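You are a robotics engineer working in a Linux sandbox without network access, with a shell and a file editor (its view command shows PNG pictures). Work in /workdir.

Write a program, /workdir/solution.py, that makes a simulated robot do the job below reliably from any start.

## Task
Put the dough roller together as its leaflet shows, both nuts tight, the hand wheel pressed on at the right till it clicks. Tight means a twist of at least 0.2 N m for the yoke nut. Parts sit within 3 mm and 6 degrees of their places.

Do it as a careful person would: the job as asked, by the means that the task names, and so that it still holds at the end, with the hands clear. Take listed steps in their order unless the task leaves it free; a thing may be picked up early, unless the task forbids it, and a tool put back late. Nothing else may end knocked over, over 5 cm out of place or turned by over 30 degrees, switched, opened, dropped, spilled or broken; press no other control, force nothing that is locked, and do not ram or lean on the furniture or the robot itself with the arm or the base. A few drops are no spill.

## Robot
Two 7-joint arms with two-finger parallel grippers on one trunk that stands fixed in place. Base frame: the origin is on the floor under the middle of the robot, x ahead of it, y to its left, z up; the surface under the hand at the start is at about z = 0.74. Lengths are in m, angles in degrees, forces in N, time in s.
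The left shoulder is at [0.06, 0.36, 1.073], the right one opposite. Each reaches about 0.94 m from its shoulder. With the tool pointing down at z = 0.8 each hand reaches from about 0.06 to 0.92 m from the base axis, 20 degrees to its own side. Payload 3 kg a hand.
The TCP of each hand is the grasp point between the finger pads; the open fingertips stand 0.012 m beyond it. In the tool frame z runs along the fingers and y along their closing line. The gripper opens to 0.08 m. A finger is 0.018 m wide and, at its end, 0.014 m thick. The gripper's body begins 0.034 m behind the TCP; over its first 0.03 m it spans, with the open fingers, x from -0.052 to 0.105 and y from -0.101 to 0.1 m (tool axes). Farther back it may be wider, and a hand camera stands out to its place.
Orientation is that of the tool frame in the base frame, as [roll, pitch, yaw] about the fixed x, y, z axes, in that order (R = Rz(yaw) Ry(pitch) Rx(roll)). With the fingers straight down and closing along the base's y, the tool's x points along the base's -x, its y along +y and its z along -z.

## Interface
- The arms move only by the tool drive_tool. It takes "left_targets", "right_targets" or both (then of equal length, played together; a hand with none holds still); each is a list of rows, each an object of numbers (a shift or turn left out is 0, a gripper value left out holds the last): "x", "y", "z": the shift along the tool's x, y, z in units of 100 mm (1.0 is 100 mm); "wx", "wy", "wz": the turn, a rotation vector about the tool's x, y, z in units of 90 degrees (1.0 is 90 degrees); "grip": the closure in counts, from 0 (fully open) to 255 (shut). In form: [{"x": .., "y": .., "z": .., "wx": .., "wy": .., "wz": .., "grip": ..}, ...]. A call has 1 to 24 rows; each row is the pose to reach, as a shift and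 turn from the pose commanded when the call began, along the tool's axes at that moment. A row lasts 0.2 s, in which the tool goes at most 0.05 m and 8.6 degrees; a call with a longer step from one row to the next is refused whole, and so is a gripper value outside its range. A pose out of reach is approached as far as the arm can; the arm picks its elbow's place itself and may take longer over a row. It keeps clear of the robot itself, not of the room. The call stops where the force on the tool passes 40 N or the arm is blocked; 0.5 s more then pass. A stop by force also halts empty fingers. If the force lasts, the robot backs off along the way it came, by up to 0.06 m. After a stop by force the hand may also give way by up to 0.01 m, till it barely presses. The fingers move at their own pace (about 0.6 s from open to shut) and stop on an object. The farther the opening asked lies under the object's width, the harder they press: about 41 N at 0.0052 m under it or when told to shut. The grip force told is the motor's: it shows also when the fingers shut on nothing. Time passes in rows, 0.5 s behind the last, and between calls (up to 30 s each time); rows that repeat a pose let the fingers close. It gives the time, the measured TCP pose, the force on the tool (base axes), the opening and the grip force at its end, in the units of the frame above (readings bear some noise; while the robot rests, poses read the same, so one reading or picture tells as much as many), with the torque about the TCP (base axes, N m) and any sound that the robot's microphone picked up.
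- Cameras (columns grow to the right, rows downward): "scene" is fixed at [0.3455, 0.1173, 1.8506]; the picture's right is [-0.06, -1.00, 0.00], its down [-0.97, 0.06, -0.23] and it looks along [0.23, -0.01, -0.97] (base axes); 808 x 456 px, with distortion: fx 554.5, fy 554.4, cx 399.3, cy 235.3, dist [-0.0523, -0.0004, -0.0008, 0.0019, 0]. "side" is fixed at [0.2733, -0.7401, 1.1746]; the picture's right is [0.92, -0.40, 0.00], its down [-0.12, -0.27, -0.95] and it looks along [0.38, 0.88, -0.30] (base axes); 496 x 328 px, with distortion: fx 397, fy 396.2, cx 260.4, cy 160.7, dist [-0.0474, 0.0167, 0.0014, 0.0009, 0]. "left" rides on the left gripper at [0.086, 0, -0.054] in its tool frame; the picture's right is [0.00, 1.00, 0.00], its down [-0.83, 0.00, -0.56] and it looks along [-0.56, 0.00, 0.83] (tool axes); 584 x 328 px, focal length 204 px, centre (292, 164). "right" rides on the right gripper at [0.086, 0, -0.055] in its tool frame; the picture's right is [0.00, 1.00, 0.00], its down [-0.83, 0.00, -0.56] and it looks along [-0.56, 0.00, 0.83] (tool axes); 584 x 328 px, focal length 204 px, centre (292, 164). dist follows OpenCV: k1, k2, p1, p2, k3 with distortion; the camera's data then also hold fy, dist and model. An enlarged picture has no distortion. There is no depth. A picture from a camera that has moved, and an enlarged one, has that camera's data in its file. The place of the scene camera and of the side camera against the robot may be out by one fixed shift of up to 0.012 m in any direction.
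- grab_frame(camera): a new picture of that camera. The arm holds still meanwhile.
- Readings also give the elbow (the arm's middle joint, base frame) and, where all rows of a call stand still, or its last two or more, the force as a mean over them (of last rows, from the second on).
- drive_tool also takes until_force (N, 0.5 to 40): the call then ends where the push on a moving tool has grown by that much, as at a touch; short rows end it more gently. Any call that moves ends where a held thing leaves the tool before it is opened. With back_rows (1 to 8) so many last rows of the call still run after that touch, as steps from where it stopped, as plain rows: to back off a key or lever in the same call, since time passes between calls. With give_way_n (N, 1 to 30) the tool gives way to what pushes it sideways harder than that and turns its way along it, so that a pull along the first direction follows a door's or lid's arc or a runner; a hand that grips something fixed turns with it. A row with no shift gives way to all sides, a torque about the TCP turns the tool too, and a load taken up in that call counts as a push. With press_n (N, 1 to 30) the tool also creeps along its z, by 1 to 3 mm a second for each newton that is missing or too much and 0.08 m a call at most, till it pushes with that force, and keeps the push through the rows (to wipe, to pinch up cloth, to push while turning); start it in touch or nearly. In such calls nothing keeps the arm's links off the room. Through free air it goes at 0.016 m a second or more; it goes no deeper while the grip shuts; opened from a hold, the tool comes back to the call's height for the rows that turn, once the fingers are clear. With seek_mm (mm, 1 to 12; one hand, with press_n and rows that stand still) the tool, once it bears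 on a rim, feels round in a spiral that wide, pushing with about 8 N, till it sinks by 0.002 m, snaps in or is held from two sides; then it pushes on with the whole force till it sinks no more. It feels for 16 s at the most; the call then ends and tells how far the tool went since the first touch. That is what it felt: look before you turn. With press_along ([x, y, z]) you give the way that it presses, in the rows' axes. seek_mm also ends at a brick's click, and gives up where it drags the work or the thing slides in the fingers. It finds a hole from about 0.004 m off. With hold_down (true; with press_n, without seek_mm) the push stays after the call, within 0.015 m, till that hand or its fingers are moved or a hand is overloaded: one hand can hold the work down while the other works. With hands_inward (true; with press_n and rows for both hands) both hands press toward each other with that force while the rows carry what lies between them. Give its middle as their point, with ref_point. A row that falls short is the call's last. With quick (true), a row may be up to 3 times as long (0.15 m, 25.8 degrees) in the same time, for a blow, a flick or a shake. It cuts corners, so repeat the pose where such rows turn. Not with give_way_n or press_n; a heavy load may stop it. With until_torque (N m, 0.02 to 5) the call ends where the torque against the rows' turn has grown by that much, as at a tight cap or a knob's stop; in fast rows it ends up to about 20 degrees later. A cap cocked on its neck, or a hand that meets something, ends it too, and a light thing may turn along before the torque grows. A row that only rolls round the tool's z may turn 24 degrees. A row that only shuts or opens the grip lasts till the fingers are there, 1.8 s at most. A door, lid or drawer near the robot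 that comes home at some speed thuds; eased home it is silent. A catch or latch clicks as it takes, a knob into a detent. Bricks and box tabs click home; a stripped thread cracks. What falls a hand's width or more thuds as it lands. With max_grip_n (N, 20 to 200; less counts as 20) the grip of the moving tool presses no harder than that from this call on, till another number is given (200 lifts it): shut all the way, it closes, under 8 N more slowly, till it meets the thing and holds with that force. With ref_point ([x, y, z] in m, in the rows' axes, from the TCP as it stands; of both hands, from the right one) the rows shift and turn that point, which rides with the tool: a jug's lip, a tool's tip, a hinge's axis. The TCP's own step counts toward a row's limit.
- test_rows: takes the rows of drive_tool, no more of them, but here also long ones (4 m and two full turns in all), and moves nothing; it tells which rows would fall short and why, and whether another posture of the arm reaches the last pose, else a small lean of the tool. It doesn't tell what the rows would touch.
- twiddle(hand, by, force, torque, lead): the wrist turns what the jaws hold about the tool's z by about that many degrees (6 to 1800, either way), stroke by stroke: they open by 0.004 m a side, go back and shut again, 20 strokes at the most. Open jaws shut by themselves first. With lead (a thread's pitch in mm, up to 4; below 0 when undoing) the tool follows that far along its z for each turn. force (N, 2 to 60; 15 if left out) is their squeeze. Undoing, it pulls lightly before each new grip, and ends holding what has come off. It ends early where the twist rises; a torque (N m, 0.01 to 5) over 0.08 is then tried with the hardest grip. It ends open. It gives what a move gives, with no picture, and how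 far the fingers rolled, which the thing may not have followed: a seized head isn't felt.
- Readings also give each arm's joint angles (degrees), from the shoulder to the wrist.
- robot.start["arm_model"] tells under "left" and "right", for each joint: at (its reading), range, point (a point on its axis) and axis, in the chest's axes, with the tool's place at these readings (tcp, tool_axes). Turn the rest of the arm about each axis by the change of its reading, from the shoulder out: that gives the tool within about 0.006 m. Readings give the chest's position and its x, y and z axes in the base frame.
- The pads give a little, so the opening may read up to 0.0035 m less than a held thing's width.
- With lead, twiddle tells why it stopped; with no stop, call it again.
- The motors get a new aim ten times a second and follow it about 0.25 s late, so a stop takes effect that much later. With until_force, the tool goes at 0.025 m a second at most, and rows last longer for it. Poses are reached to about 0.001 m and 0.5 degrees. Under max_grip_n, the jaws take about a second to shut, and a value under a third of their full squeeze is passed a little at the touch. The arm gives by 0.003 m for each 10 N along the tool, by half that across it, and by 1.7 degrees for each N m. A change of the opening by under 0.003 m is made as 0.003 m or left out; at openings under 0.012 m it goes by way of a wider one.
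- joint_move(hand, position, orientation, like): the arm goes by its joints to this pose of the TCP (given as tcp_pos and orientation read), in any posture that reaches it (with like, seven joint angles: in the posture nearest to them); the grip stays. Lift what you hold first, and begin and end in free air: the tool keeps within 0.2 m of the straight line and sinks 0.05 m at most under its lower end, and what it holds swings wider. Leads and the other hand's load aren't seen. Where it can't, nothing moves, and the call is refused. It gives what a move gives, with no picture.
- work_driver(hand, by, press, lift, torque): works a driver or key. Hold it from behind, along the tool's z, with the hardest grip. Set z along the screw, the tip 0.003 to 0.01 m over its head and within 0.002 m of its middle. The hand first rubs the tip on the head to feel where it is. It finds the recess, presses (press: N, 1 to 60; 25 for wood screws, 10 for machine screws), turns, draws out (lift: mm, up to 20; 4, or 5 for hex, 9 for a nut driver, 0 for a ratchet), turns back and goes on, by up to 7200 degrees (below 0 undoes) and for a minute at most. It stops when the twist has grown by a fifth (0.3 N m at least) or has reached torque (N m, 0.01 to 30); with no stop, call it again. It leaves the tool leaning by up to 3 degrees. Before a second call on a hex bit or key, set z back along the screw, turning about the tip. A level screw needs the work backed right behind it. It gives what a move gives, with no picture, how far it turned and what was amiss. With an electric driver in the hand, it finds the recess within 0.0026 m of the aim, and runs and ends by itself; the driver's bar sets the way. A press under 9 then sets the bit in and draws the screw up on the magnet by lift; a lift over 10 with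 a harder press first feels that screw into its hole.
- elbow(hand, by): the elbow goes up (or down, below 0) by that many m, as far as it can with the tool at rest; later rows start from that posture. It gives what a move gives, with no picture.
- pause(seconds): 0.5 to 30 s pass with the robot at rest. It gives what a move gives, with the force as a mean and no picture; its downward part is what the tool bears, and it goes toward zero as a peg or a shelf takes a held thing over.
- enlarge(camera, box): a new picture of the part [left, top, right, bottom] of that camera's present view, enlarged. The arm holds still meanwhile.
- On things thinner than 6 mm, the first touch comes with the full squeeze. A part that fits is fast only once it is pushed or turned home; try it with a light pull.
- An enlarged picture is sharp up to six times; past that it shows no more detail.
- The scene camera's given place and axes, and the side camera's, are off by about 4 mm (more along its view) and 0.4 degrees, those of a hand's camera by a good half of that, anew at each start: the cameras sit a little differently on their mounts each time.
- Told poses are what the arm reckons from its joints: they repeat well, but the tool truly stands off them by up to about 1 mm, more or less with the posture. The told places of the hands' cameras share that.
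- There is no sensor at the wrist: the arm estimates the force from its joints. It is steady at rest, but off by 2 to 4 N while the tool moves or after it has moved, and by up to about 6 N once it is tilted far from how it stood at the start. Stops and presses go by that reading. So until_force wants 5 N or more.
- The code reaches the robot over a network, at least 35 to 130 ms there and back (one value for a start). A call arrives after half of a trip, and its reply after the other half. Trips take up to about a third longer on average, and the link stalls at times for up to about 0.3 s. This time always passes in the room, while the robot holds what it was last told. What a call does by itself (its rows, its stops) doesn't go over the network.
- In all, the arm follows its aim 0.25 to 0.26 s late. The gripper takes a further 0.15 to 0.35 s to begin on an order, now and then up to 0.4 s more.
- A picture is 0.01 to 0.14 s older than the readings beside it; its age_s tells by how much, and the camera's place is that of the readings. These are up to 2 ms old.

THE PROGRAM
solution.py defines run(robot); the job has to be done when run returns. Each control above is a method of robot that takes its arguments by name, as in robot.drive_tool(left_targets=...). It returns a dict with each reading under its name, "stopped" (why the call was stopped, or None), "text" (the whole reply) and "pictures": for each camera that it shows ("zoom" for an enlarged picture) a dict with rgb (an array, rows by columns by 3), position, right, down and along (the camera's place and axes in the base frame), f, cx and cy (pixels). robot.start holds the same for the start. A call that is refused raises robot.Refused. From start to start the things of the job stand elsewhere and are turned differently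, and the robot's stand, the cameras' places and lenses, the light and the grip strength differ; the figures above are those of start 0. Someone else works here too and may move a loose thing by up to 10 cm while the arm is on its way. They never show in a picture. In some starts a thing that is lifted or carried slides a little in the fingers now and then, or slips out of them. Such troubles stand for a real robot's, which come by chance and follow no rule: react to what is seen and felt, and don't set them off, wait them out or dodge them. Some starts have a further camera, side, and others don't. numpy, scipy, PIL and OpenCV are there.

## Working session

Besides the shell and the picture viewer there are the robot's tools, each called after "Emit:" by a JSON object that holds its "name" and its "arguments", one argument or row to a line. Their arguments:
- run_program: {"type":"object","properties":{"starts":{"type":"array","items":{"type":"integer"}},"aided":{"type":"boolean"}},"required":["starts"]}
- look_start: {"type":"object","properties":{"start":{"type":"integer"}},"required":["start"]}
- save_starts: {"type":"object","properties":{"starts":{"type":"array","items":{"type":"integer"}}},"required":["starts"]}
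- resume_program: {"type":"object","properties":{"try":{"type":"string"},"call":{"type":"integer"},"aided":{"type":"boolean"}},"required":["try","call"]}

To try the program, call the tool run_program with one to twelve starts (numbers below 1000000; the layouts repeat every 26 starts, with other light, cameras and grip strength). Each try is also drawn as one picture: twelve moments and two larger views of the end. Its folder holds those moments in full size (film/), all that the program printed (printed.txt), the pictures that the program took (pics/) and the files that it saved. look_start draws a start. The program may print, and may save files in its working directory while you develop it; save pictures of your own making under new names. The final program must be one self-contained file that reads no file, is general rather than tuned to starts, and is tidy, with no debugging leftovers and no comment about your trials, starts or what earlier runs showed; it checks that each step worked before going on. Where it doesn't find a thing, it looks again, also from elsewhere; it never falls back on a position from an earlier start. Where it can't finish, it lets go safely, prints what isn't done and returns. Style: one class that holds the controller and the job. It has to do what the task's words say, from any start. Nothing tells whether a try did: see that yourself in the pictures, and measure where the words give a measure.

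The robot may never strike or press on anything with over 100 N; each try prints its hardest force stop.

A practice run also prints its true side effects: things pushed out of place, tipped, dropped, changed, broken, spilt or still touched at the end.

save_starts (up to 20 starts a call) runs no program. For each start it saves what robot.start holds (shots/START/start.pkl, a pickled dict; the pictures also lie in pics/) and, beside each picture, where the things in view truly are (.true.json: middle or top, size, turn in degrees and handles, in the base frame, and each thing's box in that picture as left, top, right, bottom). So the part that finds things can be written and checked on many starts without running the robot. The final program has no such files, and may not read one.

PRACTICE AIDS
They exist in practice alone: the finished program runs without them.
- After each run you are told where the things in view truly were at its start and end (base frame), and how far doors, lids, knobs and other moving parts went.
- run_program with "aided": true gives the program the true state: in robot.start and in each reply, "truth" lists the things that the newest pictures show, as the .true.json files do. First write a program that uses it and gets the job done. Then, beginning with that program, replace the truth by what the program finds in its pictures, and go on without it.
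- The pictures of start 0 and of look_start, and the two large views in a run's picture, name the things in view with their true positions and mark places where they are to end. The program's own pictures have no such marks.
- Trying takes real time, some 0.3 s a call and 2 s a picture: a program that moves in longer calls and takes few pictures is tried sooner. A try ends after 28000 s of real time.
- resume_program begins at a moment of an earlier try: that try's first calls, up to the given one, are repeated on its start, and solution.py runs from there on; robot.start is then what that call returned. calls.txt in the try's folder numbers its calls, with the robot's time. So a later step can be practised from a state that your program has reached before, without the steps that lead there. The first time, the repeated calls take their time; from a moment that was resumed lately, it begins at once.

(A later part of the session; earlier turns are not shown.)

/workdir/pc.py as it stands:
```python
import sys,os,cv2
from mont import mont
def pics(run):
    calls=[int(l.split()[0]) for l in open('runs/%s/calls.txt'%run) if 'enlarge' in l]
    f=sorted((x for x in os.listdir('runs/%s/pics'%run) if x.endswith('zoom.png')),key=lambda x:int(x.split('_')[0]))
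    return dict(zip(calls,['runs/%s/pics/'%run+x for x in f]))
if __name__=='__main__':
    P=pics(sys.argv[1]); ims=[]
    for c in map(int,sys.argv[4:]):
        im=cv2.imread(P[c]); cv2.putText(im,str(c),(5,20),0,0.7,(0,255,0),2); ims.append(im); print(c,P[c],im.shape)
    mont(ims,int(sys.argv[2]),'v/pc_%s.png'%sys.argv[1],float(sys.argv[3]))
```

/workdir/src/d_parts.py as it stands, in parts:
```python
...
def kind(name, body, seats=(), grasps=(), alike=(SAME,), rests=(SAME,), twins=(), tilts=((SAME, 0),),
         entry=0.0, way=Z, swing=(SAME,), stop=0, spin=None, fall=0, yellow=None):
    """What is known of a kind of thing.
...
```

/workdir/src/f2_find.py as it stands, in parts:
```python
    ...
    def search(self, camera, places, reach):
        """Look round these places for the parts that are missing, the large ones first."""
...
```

```bash
cd /workdir; cat src/c_vision.py; sed -n 1,88p src/a_geometry.py
```

```text
# --------------------------------------------------------------------------------------- vision

def view_of(data):
    """A camera's pose: x to the picture's right, y down it, z along the view."""
    left, _, right = np.linalg.svd(np.array([data["right"], data["down"], data["along"]]).T)
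    return pose(np.array(data["position"]) * 1000, left @ right)


def picture_of(data, trim=SAME, fingers=()):
    """A picture with its camera; `trim` corrects the camera's pose, `fingers` are in the way."""
    return Record(rgb=data["rgb"], view=view_of(data) @ trim, f=data["f"], fingers=fingers,
                  centre=np.array([data["cx"], data["cy"]]) - 0.5, slopes=slopes(data["rgb"]))


def project(picture, points):
    """Pixels and depths of points in the base frame."""
    local = (np.asarray(points, float) - picture.view[:3, 3]) @ picture.view[:3, :3]
    depth = np.maximum(local[..., 2], 1.0)
    return local[..., :2] / depth[..., None] * picture.f + picture.centre, depth


def on_level(picture, pixel, level):
    """Where the ray through a pixel meets a level plane."""
    ray = picture.view[:3, :3] @ np.r_[(np.asarray(pixel) - picture.centre) / picture.f, 1]
    return picture.view[:3, 3] + ray * (level - picture.view[2, 3]) / min(ray[2], -1e-3)


def inside(picture, pixels, margin=3):
    return ((pixels > margin) & (pixels < np.array(picture.rgb.shape[1::-1]) - 1 - margin)).all(-1)


def slopes(rgb):
    """Colour gradients, with dark regions brightened."""
    image = cv2.GaussianBlur(16 * np.sqrt(rgb.astype(np.float32) + 8), (0, 0), 0.9)
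    return cv2.Sobel(image, -1, 1, 0) / 8, cv2.Sobel(image, -1, 0, 1) / 8


def firmness(slope):
    """From 0 for noise and soft shadows to 1 for a clear edge."""
    return slope ** 2 / (slope ** 2 + 16)


def edge_field(rgb):
    """Per pixel a complex number: the edge's firmness and twice its normal's angle."""
    across, down = slopes(rgb)
    field = ((across + 1j * down) ** 2).sum(2)
    return (field * firmness(np.sqrt(abs(field))) / (abs(field) + 1e-6)).astype(np.complex64)


def edge_pixels(picture, body, where, others=()):
    """The points, pixels, depths and pixel normals of a body's edges as a picture shows them."""
    eye = picture.view[:3, 3]
    edges = seen_edges(body, apply(inv(where), eye))
    points = apply(where, edges[:, :3])
    pixels, depth = project(picture, points)
    along = project(picture, points + edges[:, 3:] @ where[:3, :3].T * 0.1)[0] - pixels
    length = norm(along, axis=1)
    keep = length * depth > 0.025 * picture.f
    for other, place in others:
        back = inv(place)
        keep[keep] = ~hidden(other, apply(back, points[keep]), apply(back, eye))
    return points[keep], pixels[keep], depth[keep], along[keep, ::-1] * (-1, 1) / length[keep, None]


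def probe(picture, body, where, others, reach):
    """Search across each edge of the body, `reach` mm either way, for edges in the picture."""
    points, pixels, depth, normals = edge_pixels(picture, body, where, [*others, *picture.fingers])
    keep = inside(picture, pixels)
    if keep.sum() < 8:
        return None
    points, pixels, depth, normals = points[keep], pixels[keep], depth[keep], normals[keep]
    grain = np.median(depth) / picture.f
    span = int(np.clip(reach / grain, 3, 30))
    offsets = np.arange(-span, span + 1.0)
    spots = (pixels[:, None] + normals[:, None] * offsets[:, None]).astype(np.float32)
    across, down = (cv2.remap(slope, spots, None, cv2.INTER_LINEAR) for slope in picture.slopes)
    nx, ny = normals[:, 0, None, None], normals[:, 1, None, None]
    slope = np.maximum(norm(across * nx + down * ny, axis=2) - 1.5 * norm(across * ny - down * nx, axis=2), 0)
    before, middle, after = slope[:, :-2], slope[:, 1:-1], slope[:, 2:]
    peak = (middle >= before) & (middle > after)
    fine = np.where(peak, 0.5 * (after - before) / np.maximum(2 * middle - before - after, 1e-6), 0)
    return Record(points=points, depth=depth, normals=normals, pixels=pixels, grain=grain,
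                  offsets=(offsets[1:-1] + fine) * depth[:, None] / picture.f,
                  weights=peak * firmness(middle))


def colours(picture, points):
    """Red, green and blue at those of the points that are in the picture."""
    pixels = project(picture, points)[0]
    columns, rows = pixels[inside(picture, pixels)].round().astype(int).T
    return picture.rgb[rows, columns]


def yellow_match(picture, points):
    """How many of the points are yellower than almost all of the picture, weighted by their share."""
    samples = colours(picture, points), picture.rgb[::9, ::9]
    there, all_over = (rgb @ (0, 1, -1) / (rgb.sum(-1) + 40.0) for rgb in samples)
    return (there > np.percentile(all_over, 95) + 0.04).sum() ** 2 / (len(there) + 1)


def sighting(pictures, what, where, others=()):
    """How well the pictures bear out a pose.

    share: the part of its edges that shows, in the direction or on the side where least does.
    evidence: the edges that show less those that are missing, and yellow paint where it belongs.
    Edges that fall together count once.
    """
    rows, paint_seen = [np.zeros((0, 5))], 0
    for picture in pictures:
        if what.yellow:
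            painted = edge_pixels(picture, what.yellow, where, [*others, *picture.fingers])[0]
            paint_seen += yellow_match(picture, painted)
        found = probe(picture, what.shape, where, others, 1.5)
        if found:
            leeway = max(0.35, 0.9 * found.grain)
            marks = (found.weights * np.exp(-0.5 * (found.offsets / leeway) ** 2)).max(1)
            weights = 1 / KDTree(found.pixels).query_ball_point(found.pixels, 0.7 / found.grain, return_length=True)
            sides = heading((found.pixels - np.average(found.pixels, 0, weights)).T)
            rows.append(np.c_[marks, weights, sides, found.normals])
    rows = np.vstack(rows)
    (marks, weights, sides), normals = rows[:, :3].T, rows[:, 3:]
    by_direction = eigvalsh(normals.T * weights * marks @ normals, normals.T * weights @ normals + 5 * np.eye(2))[0]
    sectors = weights * (abs(wrap(sides - np.arange(0, 360, 45)[:, None])) < 60)
    by_side = ((sectors @ marks + 1) / (sectors.sum(1) + 3)).min()
    return Record(kind=what, where=where, share=min(by_direction, 1.8 * by_side),
                  evidence=weights @ (marks - 0.3) + 0.6 * paint_seen)


def likeliest(sightings):
    """The sighting with most evidence; the first one wins a close race."""
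    return max(sightings, key=lambda seen: seen.evidence + 4 * (seen is sightings[0]))


def clearly_better(first, second):
    """The first sighting, unless the second has clearly more evidence."""
    return second if second.evidence > first.evidence + 0.15 * abs(first.evidence) + 5 else first


def edge_rows(picture, found, where):
    """How the edges move in the picture with the body (six columns) and with the camera (six)."""
    slant = ((found.pixels - picture.centre) * found.normals).sum(1) / picture.f
    local = np.c_[found.normals, -slant]
    world = local @ picture.view[:3, :3].T
    arms = apply(inv(picture.view), found.points)
    return np.c_[world, np.radians(np.cross(found.points - where[:3, 3], world)),
                 -local, -np.radians(np.cross(arms, local))]


def fit(pictures, body, where, slack, others=(), reaches=(3, 1.5, 0.8), camera_slack=(0,) * 6):
    """Move a body till its edges lie on those in the pictures.

    The columns of `slack` are the shifts and turns that it may well make. With `camera_slack` the
    camera may move on its mount too, and the pictures' views are corrected.
    """
    spread = block_diag(slack, np.diag(camera_slack))
    moved = np.zeros(12)
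    for reach in reaches:
        probes = [(picture, probe(picture, body, where, others, reach)) for picture in pictures]
        probes = [(edge_rows(picture, found, where) @ spread, found) for picture, found in probes if found]
        step = np.zeros(12)
        for share in np.geomspace(0.5, 0.17, 7):
            normal, pull = np.eye(12), -moved
            for rows, found in probes:
                width = max(share * reach, 0.7 * found.grain, 0.15)
                near = found.weights * np.exp(-0.5 * ((found.offsets - (rows @ step)[:, None]) / width) ** 2)
                total = near.sum(1)
                weight = total / (total + 0.15) / (0.5 + 1.5 * found.grain) ** 2
                normal = normal + rows.T @ (rows * weight[:, None])
                pull = pull + rows.T @ (weight * (near * found.offsets).sum(1) / (total + 1e-9))
            step = np.linalg.solve(normal, pull)
        moved = moved + step
        step = spread @ step
        where = pose(where[:3, 3] + step[:3], turn(step[3:6], 1.0)[:3, :3] @ where[:3, :3])
        for picture in pictures if np.any(camera_slack) else ():
            picture.view = picture.view @ motion(step[6:])
    return where


def paint(image, points, value):
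    cv2.fillConvexPoly(image, cv2.convexHull(np.round(np.clip(points, -1e4, 1e4)).astype(np.int32)), float(value))


def lens(picture):
    """The matrix from a direction in the base frame to a pixel."""
    return np.c_[picture.f * AXES[:, :2], (*picture.centre, 1)] @ picture.view[:3, :3].T


def plan_view(picture, middle, size, grain, others):
    """The picture's edges as if the camera looked straight down, with the other bodies left out."""
    eye = picture.view[:3, 3]
    plan = Record(view=pose(eye, DOWN[:3, :3]), f=(eye[2] - middle[2]) / grain, centre=np.zeros(2))
    plan.centre = size / 2 - project(plan, middle)[0]
    warp = lens(plan) @ inv(lens(picture))
    rgb = cv2.GaussianBlur(picture.rgb, (0, 0), 0.35 * grain * picture.f / norm(middle - eye))
    free = cv2.warpPerspective(np.ones(rgb.shape[:2], np.uint8), warp, (size, size))
    free = cv2.erode(free, np.ones((5, 5)))
    for box in (box for body in (*others, *picture.fingers) for box in solids(*body)):
        if box[:, 2].max() < eye[2]:
            paint(free, project(plan, box)[0], 0)
    plan.field = edge_field(cv2.warpPerspective(rgb, warp, (size, size))) * cv2.erode(free, np.ones((3, 3)))
    return plan


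def peaks(image, count):
    """The highest local maxima: (value, pixel)."""
    rows, columns = np.nonzero(image == cv2.dilate(image, np.ones((3, 3))))
    order = np.argsort(-image[rows, columns])[:count]
    return zip(image[rows, columns][order], np.c_[columns, rows][order])


def scan(picture, body, guesses, reach, grain, others=()):
    """Slide each guessed pose up to `reach` mm over the picture; give (match, pose), the best first."""
    span = int(reach / grain) + 1
    size = fft.next_fast_len(int(2.5 * body.radius / grain) + 2 * span + 8)
    plan = plan_view(picture, guesses[0][:3, 3], size, grain, others)
    spectrum = fft.fft2(plan.field)
    results = []
    for guess in guesses:
        _, pixels, _, normals = edge_pixels(plan, body, guess)
        cells = np.round(pixels).astype(int) % size
        template = np.zeros((size, size), np.complex64)
        rarity = 1 / dot(normals @ (normals.T @ normals), normals)
        template[cells[:, 1], cells[:, 0]] = (normals @ (1, 1j)) ** 2 * rarity
        match = fft.ifft2(spectrum * fft.fft2(template).conj()).real
        match = np.roll(match, span, (0, 1))[:2 * span + 1, :2 * span + 1]
        for value, pixel in peaks(match / (abs(template).sum() + 20 * rarity.mean()), 3):
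            place = on_level(plan, project(plan, guess[:3, 3])[0] + pixel - span, guess[2, 3])
            results.append((value, pose(place, guess[:3, :3])))
    return sorted(results, key=lambda result: -result[0])


def busy_spots(picture, middle, reach, others):
    """Places where edges of all directions crowd together, as on a small part: (strength, pose)."""
    plan = plan_view(picture, middle, int(2 * reach), 1.0, others)
    busy = gaussian_filter(abs(plan.field), 11) - abs(gaussian_filter(plan.field, 11))
    return [(value, pose(on_level(plan, pixel, middle[2]))) for value, pixel in peaks(busy, 12)]


def distinct(matches, count, distance, angle=17):
    """The poses of the first matches that differ by this distance or angle."""
    poses = []
    for _, where in matches:
        if len(poses) < count and not any(np.less(gap(where, other), (distance, angle)).all() for other in poses):
            poses.append(where)
    return poses


def refit(pictures, what, guesses, slack, others=(), reaches=(3, 1.5, 0.8), axes=AXES):
    """Fit a kind of thing from each guess.

    `slack` is for shifts across and along the last of the axes, and for turns likewise.
    """
    sightings = []
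    for guess in guesses:
        spread = block_diag(axes, axes) * np.repeat(slack, (2, 1, 2, 1))
        if what.spin is not None:
            axis = guess[:3, :3] @ what.spin
            spread[3:] -= np.outer(axis, axis @ spread[3:])
        sightings.append(sighting(pictures, what, fit(pictures, what.shape, guess, spread, others, reaches), others))
    return likeliest(sightings)


"""Assemble the dough roller as its leaflet shows.

Every part has an edge model that is fitted to the cameras' pictures. Grasps and routes are planned
against a height map of what stands on the table; a part that lies badly is first laid down anew.
Each part is measured in the hand, fed into its guides by feel, and looked at once it is let go.

Lengths are in mm, angles in degrees and forces in N; poses are 4 x 4 matrices.
"""
from contextlib import suppress
from heapq import heappop, heappush
from itertools import chain, combinations, islice, product, takewhile
from types import SimpleNamespace as Record

import cv2
import numpy as np
from scipy import fft
from scipy.linalg import block_diag, eigvalsh
from scipy.ndimage import gaussian_filter, maximum_filter1d
from scipy.optimize import least_squares
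from scipy.spatial import KDTree
from scipy.spatial.transform import Rotation

# ---------------------------------------------------------------------------------------- poses

X, Y, Z = AXES = np.eye(3)
SAME = np.eye(4)
inv = np.linalg.inv
norm = np.linalg.norm


def pose(place=(0, 0, 0), axes=AXES):
    result = np.eye(4)
    result[:3, :3], result[:3, 3] = axes, place
    return result


def shift(x=0.0, y=0.0, z=0.0):
    return pose((x, y, z))


def turn(axis, angle):
    return pose(axes=cv2.Rodrigues(np.radians(angle) * np.asarray(axis, float))[0])


def motion(step):
    """The pose for a shift (first three values) and a rotation vector (last three)."""
    return pose(step[:3], turn(step[3:], 1.0)[:3, :3])


def step_of(move):
    """The shift and rotation vector of a pose."""
    return np.r_[move[:3, 3], Rotation.from_matrix(move[:3, :3]).as_rotvec(degrees=True)]


def gap(first, second):
    """Distance and angle between two poses."""
    step = step_of(inv(first) @ second)
    return norm(step[:3]), norm(step[3:])


def apply(where, points):
    return np.asarray(points, float) @ where[:3, :3].T + where[:3, 3]


def unit(vectors):
    return vectors / (np.sqrt(dot(vectors, vectors))[..., None] + 1e-9)


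def dot(first, second):
    return np.einsum("...i,...i", first, second)


def excess(value, limit):
    """By how much a value is over a limit, if at all."""
    return np.maximum(value - limit, 0)


def heading(vector):
    return np.degrees(np.arctan2(vector[1], vector[0]))


def wrap(angle):
    return (angle + 180) % 360 - 180


DOWN = turn(Y, 180)
```

```bash
cd /workdir; ls runs/059_start81 | head -20; grep -il "left the\|leaves\|slip" runs/*/calls.txt | head; sed -n 600,625p runs/059_start81/calls.txt | cut -c1-220
```

```text
calls.txt
film
film.png
pics
printed.txt
solution.py
600 817.1 s drive_tool
601 822.5 s drive_tool
602 823.6 s drive_tool
603 824.5 s drive_tool
604 825.3 s drive_tool
605 826.4 s drive_tool
606 828.6 s drive_tool
607 829.8 s drive_tool
608 830.7 s drive_tool
609 831.5 s drive_tool
610 832.7 s drive_tool
611 834.1 s drive_tool
612 834.2 s enlarge
613 844.8 s drive_tool
614 846.6 s joint_move
615 848.8 s drive_tool
616 850.6 s joint_move
617 852.8 s drive_tool
618 852.9 s enlarge
619 853.3 s enlarge
620 853.7 s enlarge
621 853.9 s enlarge
622 854.2 s enlarge
623 854.5 s enlarge
624 854.8 s enlarge
625 854.9 s enlarge
```

```bash
cd /workdir; cat devlog.py empty.py; ls runs | tr '\n' ' '
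```

```text
import pickle, time, traceback, warnings
warnings.filterwarnings('ignore',message='Gimbal')
np.set_printoptions(precision=2,suppress=True,linewidth=220)
_LOG=open('log.txt','w'); _N=[0]; _J=[None]; _D=[0]; _C=[0]
def log(*a): print(*a,file=_LOG); _LOG.flush()
def brief(T): return '(%.1f %.1f %.1f | %s)'%(*T[:3,3],' '.join('%.1f'%a for a in Rotation.from_matrix(T[:3,:3]).as_euler('xyz',degrees=True)))
def draw(pic,items,others=()):
    im=pic.rgb[...,::-1].copy()
    for k,(body,where) in enumerate(items):
        _,px,_,_=edge_pixels(pic,body,where,[*others,*pic.fingers])
        for u,v in px:
            if 0<=u<im.shape[1]-1 and 0<=v<im.shape[0]-1: im[int(round(v)),int(round(u))]=[(0,255,0),(255,255,0),(255,0,255)][k%3]
    return im
_refit=refit; QUIET=[0]; _STACK=['']
_SH={id(k.shape):k.name for k in [FRAME,*STEPS]}; _SH[id(CHOCKS)]='chocks'
def refit(pictures,what,guesses,slack,others=(),*a,**k):
    r=_refit(pictures,what,guesses,slack,others,*a,**k)
    if not QUIET[0] and _STACK[-1] not in('search','recognise'):
        _N[0]+=1; w=r.where
        log(' '*_D[0]+'  fit%03d p%d %s %.2f/%.0f %s d'%(_N[0],getattr(pictures[0],'n',0),what.name,r.share,r.evidence,brief(w)),step_of(inv(guesses[0])@w),'n%d'%len(guesses))
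        pickle.dump(dict(pics=[getattr(p,'n',0) for p in pictures],what=what.name,guesses=guesses,slack=slack,others=[(_SH.get(id(b)),T) for b,T in others],where=w),open('fit%03d.pkl'%_N[0],'wb'))
    return r
_recognise=recognise
def recognise(picture,what,rough,level_at,others):
    _STACK.append('recognise'); r=_recognise(picture,what,rough,level_at,others); _STACK.pop()
    if not QUIET[0]:
        _N[0]+=1; log(' '*_D[0]+'  rec%03d p%d %s %.2f/%.0f %s'%(_N[0],getattr(picture,'n',0),what.name,r.share,r.evidence,brief(r.where)))
        pickle.dump(dict(pics=[getattr(picture,'n',0)],what=what.name,guesses=[rough],slack=FLAT,others=[(_SH.get(id(b)),T) for b,T in others],where=r.where),open('fit%03d.pkl'%_N[0],'wb'))
    return r
_picture=DoughRollerJob.picture
def _p(self,camera,*a,**k):
    p=_picture(self,camera,*a,**k); p.n=_C[0]
    if not QUIET[0]: pickle.dump(dict(png=cv2.imencode('.jpg',p.rgb,[cv2.IMWRITE_JPEG_QUALITY,95])[1],view=p.view,f=p.f,centre=p.centre,hand=None if camera is self.scene else (self.width(camera),self.tool(camera))),open('p%04d.pkl'%p.n,'wb'))
    return p
DoughRollerJob.picture=_p
def _short(x):
    if isinstance(x,np.ndarray): return brief(x) if x.shape==(4,4) else str(x)
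    if isinstance(x,Record):
        if hasattr(x,'goal'): return '<move %s %s cost %.1f lift %.1f w %.0f/%.0f grasp %s to %s>'%(x.item.kind.name,x.arm.name,x.cost,x.lift,x.width,getattr(x,'opening',0),brief(x.grasp),brief(x.goal) if x.seat is None else 'S'+brief(x.seat))
        if hasattr(x,'kind'): return '<%s %s>'%(x.kind.name,brief(x.where))
        return getattr(x,'name','rec')
    if isinstance(x,(list,tuple)): return '['+', '.join(map(_short,x[:3]))+(' ..%d'%len(x) if len(x)>3 else '')+']'
    return '%.2f'%x if isinstance(x,float) else str(x)
EVENTS=[]
def _trace(name,entry=True,args=True):
    f=getattr(DoughRollerJob,name)
    def g(self,*a,**k):
        _J[0]=self
        if name=='plan' and not QUIET[0]: dump(self,'state%04d.pkl'%_C[0])
        if entry: log(' '*_D[0]+'> %s #%d t%.0f'%(name,_C[0],self.reading['time']),*(map(_short,a) if args else ()))
        _D[0]+=1; t=time.process_time(); _STACK.append(name)
        try: r=f(self,*a,**k)
        finally: _D[0]-=1; _STACK.pop()
        if r is False or name=='review' or (name=='plan' and r is None): EVENTS.append('%s#%d'%(name,_C[0]))
        if (entry and r is not True and r is not None) or r is False or name=='plan': log(' '*_D[0]+'< %s'%name,'FAILED' if r is False else _short(r),'cpu %.1f'%(time.process_time()-t),*([] if entry else map(_short,a)))
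        return r
    setattr(DoughRollerJob,name,g)
_call=DoughRollerJob.call
def _logged(self,control,**k):
    _C[0]+=1; r=_call(self,control,**k)
    extra=[l for l in r['text'].split('\n') if l and not l.startswith(('stops so far','hardest press','left_','right_','chest','time','left joints','right joints','every row','stopped'))] if control not in('enlarge','grab_frame') else []
    h=k.get('hand') or ('left' if 'left_targets' in k else 'right')
    if extra or r.get('stopped'): log(' '*_D[0]+'  !',_C[0],control,h,(r.get('stopped') or '')[:110],' / '.join(extra)[:200])
    if control in('drive_tool','pause') and (len(k)>1 or _STACK[-1] in('screw','start_thread') or control!='drive_tool' or 'grip' in k[h+'_targets'][0] or _STACK[-1]=='press'):
        log(' '*_D[0]+'  .',_C[0],k.get('until_force',''),brief(tool_of(r,h)),'F',r[h+'_wrist_force'],'T',r[h+'_torque'],'w %.1f'%(r[h+'_width']*1000),k.get('until_torque',''),*([np.round(r[h+'_joint angles']).astype(int)] if _STACK[-1] in('screw','start_thread') else []))
    return r
DoughRollerJob.call=_logged
for _n in 'calibrate find_board find_leaflet find_frame align_scene find_parts plan plan_held locate review withdraw'.split(): _trace(_n)
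for _n in 'take insert sight start_thread screw press push_hub check_seat set_down search confirm fell_in'.split(): _trace(_n,True,False)
for _n in 'travel'.split(): _trace(_n,False)
_feel=DoughRollerJob.feel
def _f(self,arm,goal,*a,**k):
    r=_feel(self,arm,goal,*a,**k); log(' '*_D[0]+'  feel left %.1f'%r,self.frame[:3,:3].T@(goal-self.tool(arm))[:3,3],wrist_check(self,arm)); return r
START=[None]
def wrist_check(job,arm):
    st=START[0]; m=st['arm_model'][arm.name]; T=SAME; c=np.array(st['chest position'])*1000
    for k,(p,a,q0,q1) in enumerate(zip(m['point'],m['axis'],m['at'],job.reading[arm.name+'_joint angles'])):
        p=np.array(p)*1000+c
        if k==5: W,A=apply(T,p),T[:3,:3]@a
        T=T@pose(p)@turn(a,q1-q0)@pose(-p)
    P=posture(arm,job.tool(arm)); d=unit(P.balls[3]-P.balls[0]); A=A*np.sign(A@d)
    return 'wrist err %s %s bend %.0f str %.0f'%((W-15*A-P.balls[0]).round(),(W+90*A-P.balls[3]).round(),P.bend,P.stretch)+' Q %s %s'%(arm.name,job.reading[arm.name+'_joint angles'])
DoughRollerJob.feel=_f
def dump(job,name):
    pickle.dump(dict(board=job.board,frame=job.frame,leaflet=job.leaflet,scene=job.scene.trim,field=job.field,parts=[(p.kind.name,p.where,p.seat) for p in job.parts],arms=[(a.trim,a.grasp,None if a.holds is None else [p is a.holds for p in job.parts].index(True)) for a in job.arms],call=_C[0]),open(name,'wb'))
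def load(job,path):
    d=pickle.load(open(path,'rb')); K={k.name:k for k in STEPS}
    job.board,job.frame,job.leaflet=d['board'],d['frame'],d['leaflet']; job.parts=[Record(kind=K[n],where=w,seat=s) for n,w,s in d['parts']]
    for a,(t,g,h) in zip(job.arms,d['arms']): a.trim,a.grasp,a.holds=t,g,None if h is None else job.parts[h]
    _C[0]=d['call']; job.scene.trim=d.get('scene',SAME); job.field=d.get('field',job.field)
def resume(robot,folder,call):
    START[0]=pickle.load(open(folder+'/start.pkl','rb')); job=DoughRollerJob(Record(start=START[0])); job.robot=robot; load(job,folder+'/state%04d.pkl'%call)
    job.call('pause',seconds=0.5)
    for a in job.arms: a.aim=job.tool(a)
    return job
def run(robot):
    pickle.dump({k:v for k,v in robot.start.items() if k!='truth'},open('start.pkl','wb'))
    START[0]=robot.start; job=DoughRollerJob(robot); t=time.time()
    try: job.run()
    except Exception: log(traceback.format_exc()); print(traceback.format_exc()[-600:])
    print('calls',_C[0],'sim %.0f real %.0f cpu %.0f'%(job.reading['time'],time.time()-t,time.process_time()),' '.join(EVENTS[:25]))
002_start0 003_start0 004_start0 005_start0 006_start1 006_start12 006_start4 006_start7 007_start2 008_start2 009_start2 010_start2 011_start2 012_start2 013_start2 014_start2 015_start2 016_start2 017_start6 018_start0 018_start10 018_start11 018_start27 018_start28 018_start3 018_start30 018_start34 018_start35 018_start38 018_start5 018_start7 019_start2 020_start0 020_start1 020_start3 020_start4 020_start6 020_start9 021_start4 022_start3 023_start2 023_start28 023_start54 024_start0 025_start0 025_start1 025_start10 025_start11 025_start12 025_start3 025_start4 025_start5 025_start6 025_start7 025_start8 025_start9 026_start10 027_start10 028_start10 029_start10 030_start6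 031_start26 031_start28 031_start29 031_start30 031_start31 031_start32 031_start33 031_start34 031_start35 031_start36 031_start37 031_start38 032_start32 033_start32 034_start28 035_start28 036_start28 037_start28 038_start28 039_start28 040_start28 041_start28 042_start13 042_start14 042_start15 042_start16 042_start17 042_start18 042_start19 042_start20 042_start21 042_start22 042_start23 042_start24 043_start19 043_start20 044_start25 044_start41 044_start45 044_start49 044_start50 044_start52 044_start53 044_start55 044_start57 044_start59 044_start61 044_start63 045_start41 046_start41 047_start41 048_start41 049_start41 050_start41 051_start41 052_start57 053_start57 054_start57 055_start41 057_start57 058_start64 058_start65 058_start66 058_start67 058_start77 058_start78 058_start79 058_start82 058_start83 058_start84 058_start87 058_start88 059_start68 059_start69 059_start70 059_start71 059_start72 059_start73 059_start74 059_start80 059_start81 059_start85 059_start86 059_start89 060_start71 
```

```bash
cd /workdir; grep -h " ! " runs/0[2-5]*/log.txt | sed 's/^ *! [0-9]* //' | cut -c1-150 | sed 's/[0-9.]\+/N/g' | sort | uniq -c | sort -rn | head -20; grep -n -i "no longer\|left the\|lost\|thud" runs/0[2-5]*/log.txt | cut -c1-200 | head -50
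```

```text
    229 drive_tool left stopped in row N (left hand): the torque grew by the amount asked; the commanded pose is now the measured one 
    149 drive_tool left  stops so far: N
    135 drive_tool left stopped in row N (left hand): the force on the tool changed by as much as was asked; the commanded pose now li 
    107 drive_tool left  hardest press of base, trunk or arm so far: N N / stops so far: N
     88 test_rows left  left hand would fall short: row N, N, N, N, N, N, N, N, N, N, N, N, N, N, N, N, N, N, N, N, N, N (row N: joint N, N at 
     71 twiddle left  fingers rolled: N / strokes: N
     69 drive_tool left stopped in row N (left hand): the force on the tool changed by as much as was asked; the commanded pose now l 
     50 drive_tool left  left hand out of reach, approached as far as the arm can: row N (row N: joint N, N at its end (N is at the shoulder); short by N 
     42 drive_tool right stopped in row N (right hand): the torque grew by the amount asked; the commanded pose is now the measured one 
     23 twiddle left the twist at the wrist rose to the torque asked for fingers rolled: N / strokes: N
     22 drive_tool left stopped in row N (left hand): the held thing left the tool; the commanded pose is now the measured one 
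     21 test_rows left  left hand would fall short: row N, N, N, N, N, N, N, N, N, N, N, N, N, N, N, N, N, N, N (row N: joint N, N at its end (N i
     19 test_rows left  left hand would fall short: row N, N, N, N, N, N, N, N, N, N, N, N, N, N, N, N, N, N, N, N, N, N, N (row N: joint N, N 
     19 test_rows left  left hand would fall short: row N, N, N, N, N, N, N, N, N, N, N (row N: joint N at its end (N is at the shoulder); short by N 
     19 drive_tool right  heard: snap
     18 drive_tool left  heard: snap
     17 drive_tool right stopped in row N (right hand): the force on the tool changed by as much as was asked; the commanded pose now l 
     17 drive_tool right stopped in row N (right hand): the force on the tool changed by as much as was asked; the commanded pose now  
     10 twiddle right  fingers rolled: N / strokes: N
     10 test_rows left  left hand would fall short: row N, N, N, N, N, N (row N: joint N, N at its end (N is at the shoulder); short by N m and N degree
runs/020_start0/log.txt:404:   ! 318 twiddle left the twist at the wrist rose to the torque asked for fingers rolled: 543.0 / strokes: 7
runs/020_start0/log.txt:550:    ! 435 drive_tool left stopped in row 3 (left hand): the held thing left the tool; the commanded pose is now the measured one 
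runs/020_start1/log.txt:135:    ! 129 drive_tool left stopped in row 9 (left hand): the held thing left the tool; the commanded pose is now the measured one 
runs/020_start1/log.txt:436:   ! 338 twiddle left the twist at the wrist rose to the torque asked for fingers rolled: 851.0 / strokes: 8
runs/020_start1/log.txt:475:   ! 363 twiddle left the twist at the wrist rose to the torque asked for fingers rolled: 320.0 / strokes: 4
runs/020_start3/log.txt:130:    ! 116 drive_tool right stopped in row 13 (right hand): the held thing left the tool; the commanded pose is now the measured one 
runs/020_start9/log.txt:549:   ! 340 drive_tool left stopped in row 3 (left hand): the held thing left the tool; the commanded pose is now the measured one stops so far: 2
runs/025_start0/log.txt:463:   ! 325 twiddle left the twist at the wrist rose to the torque asked for fingers rolled: 824.0 / strokes: 8
runs/025_start1/log.txt:421:   ! 297 twiddle left the twist at the wrist rose to the torque asked for fingers rolled: 758.0 / strokes: 9
runs/025_start1/log.txt:464:   ! 323 twiddle left the twist at the wrist rose to the torque asked for fingers rolled: 130.0 / strokes: 3
runs/025_start10/log.txt:618:   ! 428 twiddle left the twist at the wrist rose to the torque asked for fingers rolled: 320.0 / strokes: 6
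runs/025_start10/log.txt:657:   ! 450 twiddle left the grip shut on nothing heard: thud, thud / fingers rolled: 60.0 / strokes: 1
runs/025_start11/log.txt:784:   ! 463 twiddle left the twist at the wrist rose to the torque asked for fingers rolled: 134.0 / strokes: 4
runs/025_start12/log.txt:435:   ! 307 twiddle left the twist at the wrist rose to the torque asked for fingers rolled: 618.0 / strokes: 9
runs/025_start12/log.txt:478:   ! 331 twiddle left the twist at the wrist rose to the torque asked for fingers rolled: 438.0 / strokes: 7
runs/025_start3/log.txt:642:   ! 482 twiddle left the twist at the wrist rose to the torque asked for fingers rolled: 756.0 / strokes: 7
runs/025_start4/log.txt:518:   ! 370 twiddle left the twist at the wrist rose to the torque asked for fingers rolled: 501.0 / strokes: 7
runs/025_start5/log.txt:491:   ! 319 twiddle left the twist at the wrist rose to the torque asked for fingers rolled: 700.0 / strokes: 6
runs/025_start5/log.txt:596:   ! 392 twiddle left the twist at the wrist rose to the torque asked for fingers rolled: 601.0 / strokes: 8
runs/025_start6/log.txt:426:   ! 295 twiddle left the twist at the wrist rose to the torque asked for fingers rolled: 780.0 / strokes: 7
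runs/025_start6/log.txt:465:   ! 317 twiddle left the arm was blocked (arm near the robot's body); the commanded pose is now the measured one fingers rolled: 220.0 / strokes: 2
runs/025_start6/log.txt:479:   ! 326 twiddle left the arm was blocked (arm near the robot's body); the commanded pose is now the measured one fingers rolled: 160.0 / strokes: 2
runs/025_start6/log.txt:495:   ! 336 twiddle left the arm was blocked (arm near the robot's body); the commanded pose is now the measured one fingers rolled: 380.0 / strokes: 4
runs/025_start6/log.txt:507:   ! 344 twiddle left the arm was blocked (arm near the robot's body); the commanded pose is now the measured one fingers rolled: 170.0 / strokes: 2
runs/025_start6/log.txt:521:   ! 353 twiddle left the arm was blocked; the commanded pose is now the measured one fingers rolled: 86.0 / strokes: 2
runs/025_start6/log.txt:524:  ! 354 drive_tool left stopped in row 3 (left hand): the held thing left the tool; the commanded pose is now the measured one 
runs/025_start7/log.txt:599:   ! 453 twiddle left the twist at the wrist rose to the torque asked for fingers rolled: 678.0 / strokes: 8
runs/025_start7/log.txt:644:   ! 478 twiddle left the twist at the wrist rose to the torque asked for fingers rolled: 516.0 / strokes: 6
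runs/025_start7/log.txt:655:   ! 486 twiddle left the twist at the wrist rose to the torque asked for fingers rolled: 504.0 / strokes: 6
runs/025_start8/log.txt:1174:   ! 780 twiddle left the twist at the wrist rose to the torque asked for fingers rolled: 481.0 / strokes: 7
runs/025_start8/log.txt:1217:   ! 805 twiddle left the twist at the wrist rose to the torque asked for fingers rolled: 217.0 / strokes: 4
runs/025_start9/log.txt:349:    ! 263 drive_tool left stopped in row 5 (left hand): the held thing left the tool; the commanded pose is now the measured one 
runs/025_start9/log.txt:607:   ! 425 twiddle left the twist at the wrist rose to the torque asked for fingers rolled: 587.0 / strokes: 6
runs/025_start9/log.txt:683:   ! 471 twiddle left the twist at the wrist rose to the torque asked for fingers rolled: 829.0 / strokes: 7
runs/025_start9/log.txt:694:   ! 479 twiddle left the twist at the wrist rose to the torque asked for fingers rolled: 417.0 / strokes: 5
runs/027_start10/log.txt:21:  ! 453 drive_tool left stopped in row 2 (left hand): the held thing left the tool; the commanded pose is now the measured one 
runs/031_start28/log.txt:45:   ! 56 drive_tool left stopped in row 7 (left hand): the held thing left the tool; the commanded pose is now the measured one 
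runs/031_start29/log.txt:108:    ! 108 drive_tool right stopped in row 6 (right hand): the held thing left the tool; the commanded pose is now the measured one 
runs/031_start29/log.txt:404:    ! 333 drive_tool right stopped in row 6 (right hand): the held thing left the tool; the commanded pose is now the measured one 
runs/031_start31/log.txt:198:   ! 165 drive_tool left stopped in row 6 (left hand): the held thing left the tool; the commanded pose is now the measured one 
runs/031_start31/log.txt:351:   ! 281 drive_tool left stopped in row 5 (left hand): the held thing left the tool; the commanded pose is now the measured one 
runs/031_start31/log.txt:693:    ! 578 drive_tool left stopped in row 8 (left hand): the held thing left the tool; the commanded pose is now the measured one heard: thud
runs/031_start31/log.txt:763:    ! 663 drive_tool left stopped in row 4 (left hand): the held thing left the tool; the commanded pose is now the measured one 
runs/031_start32/log.txt:498:     ! 435 drive_tool left stopped in row 2 (left hand): the held thing left the tool; the commanded pose is now the measured one left hand out of reach, approached as far
runs/031_start34/log.txt:306:    ! 258 drive_tool left stopped in row 5 (left hand): the held thing left the tool; the commanded pose is now the measured one 
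runs/031_start34/log.txt:655:    ! 568 drive_tool left stopped in row 3 (left hand): the held thing left the tool; the commanded pose is now the measured one heard: thud
runs/031_start34/log.txt:834:    ! 730 drive_tool left stopped in row 4 (left hand): the held thing left the tool; the commanded pose is now the measured one 
runs/037_start28/log.txt:15:  ! 621 drive_tool right  heard: thud
runs/043_start19/log.txt:106:    ! 134 drive_tool left stopped in row 4 (left hand): the held thing left the tool; the commanded pose is now the measured one 
runs/043_start19/log.txt:349:    ! 320 drive_tool left stopped in row 5 (left hand): the held thing left the tool; the commanded pose is now the measured one 
```

```bash
cd /workdir; cat > t44.py <<'E'
import glob,re
for f in sorted(glob.glob('runs/0[345]*/log.txt')):
    L=open(f).read().split('\n')
    for i,l in enumerate(L):
        if 'held thing left' in l:
            mv=[m for m in L[:i] if '< plan' in m and '<move' in m]
            if not mv: continue
            m=mv[-1]; kind=re.search(r'<move (.*?) (left|right) cost',m)
            tk=[k for k in range(i) if '> take' in L[k]]
            tcall=re.search(r'#(\d+)',L[tk[-1]]).group(1) if tk else '?'
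            dots=[x for x in L[tk[-1]:i] if ' . ' in x] if tk else ['']
            print(f.split('/')[1],kind.group(1),'take#'+tcall,'slip#'+l.split()[1],re.search(r'row \d+',l).group(0),'thud' if 'thud' in l else '',re.search(r'grasp \(.*?\)',m).group(0)[:26], 'seat' if ' to S' in m else 'relay', 'n_take',len(tk))
E
python3 t44.py; grep -n "held thing left" -B14 -A3 runs/058_start65/log.txt | cut -c1-190 | tail -24
```

```text
031_start28 bearing take#52 slip#56 row 7  grasp (0.0 0.0 11.0 | 180. seat n_take 1
031_start29 bearing take#102 slip#108 row 6  grasp (-0.0 -2.3 10.7 | 18 seat n_take 3
031_start29 yoke take#326 slip#333 row 6  grasp (-6.0 0.0 10.4 | 180 seat n_take 11
031_start31 spacer take#161 slip#165 row 6  grasp (0.0 4.5 17.1 | -180 seat n_take 5
031_start31 yoke take#277 slip#281 row 5  grasp (-2.6 0.0 9.7 | 180. seat n_take 9
031_start31 chute take#572 slip#578 row 8 thud grasp (52.0 -19.4 12.0 | - seat n_take 14
031_start31 chute take#657 slip#663 row 4  grasp (52.0 -19.4 12.0 | - seat n_take 15
031_start32 yoke take#283 slip#435 row 2 thud grasp (-1.1 -0.0 10.3 | 18 seat n_take 9
031_start34 yoke take#252 slip#258 row 5  grasp (6.0 0.0 10.4 | 180. seat n_take 7
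031_start34 nut take#560 slip#568 row 3 thud grasp (0.0 0.0 8.0 | -180. seat n_take 14
031_start34 chute take#724 slip#730 row 4  grasp (-52.0 -17.5 10.9 |  seat n_take 17
043_start19 bearing take#128 slip#134 row 4  grasp (0.0 7.1 5.5 | -180. seat n_take 2
043_start19 yoke take#314 slip#320 row 5  grasp (2.6 0.0 9.7 | 180.0 seat n_take 8
058_start65 bearing take#76 slip#82 row 7  grasp (-0.0 -1.2 10.9 | 18 seat n_take 1
058_start65 spacer take#226 slip#232 row 6  grasp (-0.0 -3.4 17.6 | 18 seat n_take 6
058_start78 bearing take#75 slip#81 row 6  grasp (0.0 1.2 10.9 | 180. seat n_take 1
058_start78 nut take#621 slip#628 row 7  grasp (0.0 0.0 8.0 | 180.0 seat n_take 14
058_start78 chute take#819 slip#823 row 5  grasp (52.0 -17.5 10.9 | 1 seat n_take 17
058_start82 bearing take#55 slip#59 row 6  grasp (0.0 0.0 11.0 | 180. seat n_take 1
058_start82 bearing take#55 slip#60 row 1  grasp (0.0 0.0 11.0 | 180. seat n_take 1
058_start82 spacer take#159 slip#163 row 6  grasp (0.0 0.0 18.3 | 180. relay n_take 4
058_start82 chute take#743 slip#749 row 6  grasp (52.0 -16.0 9.3 | 18 seat n_take 20
058_start83 chute take#586 slip#592 row 6  grasp (52.0 -17.5 10.9 | 1 seat n_take 12
53-> insert #80 t92
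54:    ! 82 drive_tool left stopped in row 7 (left hand): the held thing left the tool; the commanded pose is now the measured one 
55- < travel FAILED cpu 0.1 left (426.2 461.5 914.2 | -180.0 -7.5 -149.9)
56-< insert FAILED cpu 0.1
57-> fell_in #82 t94
--
247-> plan #216 t249 [<spacer (311.9 359.1 770.6 | 0.0 0.0 130.9)>]
248-< plan <move spacer left cost 2.0 lift 1.7 w 24/40 grasp (-0.0 -3.4 17.6 | 180.0 -22.5 90.0) to S(-75.0 0.0 85.0 | 0.0 0.0 180.0)> cpu 0.2
249-   . 220  (501.1 331.6 925.4 | 179.7 -0.5 30.5) F [-0.4, -0.5, -1.1] T [0.07, 0.0, 0.03] w 39.7 
250-> locate #225 t262 left <spacer (311.9 359.1 770.6 | 0.0 0.0 130.9)>
251-   fit105 p226 spacer 0.67/67 (312.0 358.7 770.8 | 0.1 -0.0 131.4) d [-0.43  0.22  0.22  0.09 -0.02  0.44] n4
252-   fit106 p226 spacer 0.67/68 (312.0 358.6 771.0 | 0.1 -0.0 131.3) d [-0.    0.07  0.17  0.05 -0.02 -0.02] n1
253-   rec107 p226 spacer 0.67/68 (312.0 358.6 771.0 | 0.1 -0.0 131.3)
254-> take #226 t262
255-   . 228 9 (314.2 361.0 788.6 | 179.9 -22.5 -138.7) F [-1.0, 0.1, 1.4] T [-0.03, -0.2, 0.36] w 39.7 
256-   feel left 0.4 [ 0.29  0.32 -0.02] wrist err [0. 0. 0.] [1. 0. 0.] bend 29 str 251 Q left [-1.4, 4.6, -1.5, 167.2, 29.1, 29.4, 10.4]
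257-   . 229  (314.2 361.0 788.6 | 179.8 -22.5 -138.6) F [-1.1, 0.3, 1.4] T [-0.04, -0.2, 0.35] w 23.8 
258-   . 230 16 (314.3 360.9 818.4 | 179.8 -22.5 -138.6) F [-0.7, -1.7, -2.6] T [0.05, -0.02, -0.13] w 23.8 
259-   feel left 0.2 [-0.14 -0.04  0.2 ] wrist err [0. 1. 0.] [0. 1. 0.] bend 35 str 242 Q left [-2.1, -3.3, -2.5, 168.7, 23.0, 35.2, 15.6]
260-> insert #230 t269
261:    ! 232 drive_tool left stopped in row 6 (left hand): the held thing left the tool; the commanded pose is now the measured one 
262- < travel FAILED cpu 0.1 left (429.6 462.1 928.0 | -179.9 -22.3 -149.9)
263-< insert FAILED cpu 0.1
264-> fell_in #232 t271
```

```bash
cd /workdir; cat t38.py; cat t42.py | head -30; ls runs/059_start81/pics | awk -F_ '$1>=645 && $1<=680' | tr '\n' ' '; cat mont.py
```

```text
from off import *
from pc import pics
def raw(run,c):
    f=pics(run)[c]; d=json.load(open(f[:-4]+'.json')); d['rgb']=cv2.imread(f)[...,::-1].copy(); return picture_of(d)
def seated(F,n=6): return [(k.shape,F@s) for k in STEPS[:5] for s in k.seats]
def frame_in(p,guesses):
    best=[]
    for g in guesses:
        m=scan(p,FRAME.shape,[g@turn(Z,y) for y in range(-8,9,2)],25,1.5)[0][1]
        best+= [refit([p],FRAME,[x],(4,2,0.1,3),seated(x),(6,4,2,1,0.8)) for x in (g,m)]
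    return max(best,key=lambda s:s.evidence)
if __name__=='__main__':
    run=sys.argv[1]; A,B=[shift(float(a),float(b),755)@turn(Z,float(c)) for a,b,c in (sys.argv[2].split(','),sys.argv[3].split(','))]
    for c in map(int,sys.argv[4:]):
        p=raw(run,c); s=frame_in(p,[A,B,between(A,B,.5) if 'between' in globals() else A]); print(c,'%.2f/%.0f'%(s.share,s.evidence),brief(s.where),'cam',p.view[:3,3].round(),p.view[:3,2])
from t38 import *
st=pickle.load(open('shots/57/start.pkl','rb')); mount=camera_of(st,'left').mount
def in_hand(run,c,width=26.3):
    p=raw(run,c); tool=p.view@inv(mount); pads=kind('pads',pad_shape(width)); told=p.view; best=None
    for off in product((-4,0,4),(-4,0,4),(-8,-4,0,4,8)):
        p.view=told@shift(*off); fit([p],pads.shape,tool,np.zeros((6,6)),(),(4,2,1,0.5),(4,4,6,0,0,0.3)); s=sighting([p],pads,tool)
        if best is None or s.evidence>best[0]: best=(s.evidence,s.share,p.view)
    p.view=best[2]; p.fingers=[(finger_shape(width),tool)]
    G=[tool@shift(x,0,z)@turn(Y,a)@DOWN for x in (-8,-4,0,4,8) for z in (4,8,12,16) for a in (-24,-12,0,12,24)]
    s=refit([p],NUT,G,(2,0.5,0.8,4),axes=tool[:3,[2,0,1]])
    print(c,'pads %.2f'%best[1],'nut %.2f/%.0f'%(s.share,s.evidence),'in tool',brief(inv(tool)@s.where),'axis',s.where[:3,2],'tool z',tool[:3,2])
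if __name__=='__main__':
    for c in map(int,sys.argv[2:]): in_hand(sys.argv[1],c)
664_zoom.json 664_zoom.png 671_zoom.json 671_zoom.png 672_zoom.json 672_zoom.png 673_zoom.json 673_zoom.png 674_zoom.json 674_zoom.png 675_zoom.json 675_zoom.png 676_zoom.json 676_zoom.png 677_zoom.json 677_zoom.png 678_zoom.json 678_zoom.png 679_zoom.json 679_zoom.png 680_zoom.json 680_zoom.png import cv2,sys,numpy as np
def mont(files,cols,out,scale=1.0):
    ims=[cv2.imread(f) if isinstance(f,str) else f for f in files]
    if scale!=1: ims=[cv2.resize(i,None,fx=scale,fy=scale,interpolation=cv2.INTER_AREA if scale<1 else cv2.INTER_CUBIC) for i in ims]
    h=max(i.shape[0] for i in ims); w=max(i.shape[1] for i in ims)
    rows=(len(ims)+cols-1)//cols
    M=np.zeros((rows*h,cols*w,3),np.uint8)
    for k,i in enumerate(ims):
        M[k//cols*h:k//cols*h+i.shape[0],k%cols*w:k%cols*w+i.shape[1]]=i
    cv2.imwrite(out,M)
if __name__=='__main__':
    mont(sys.argv[4:],int(sys.argv[2]),sys.argv[1],float(sys.argv[3]))
```

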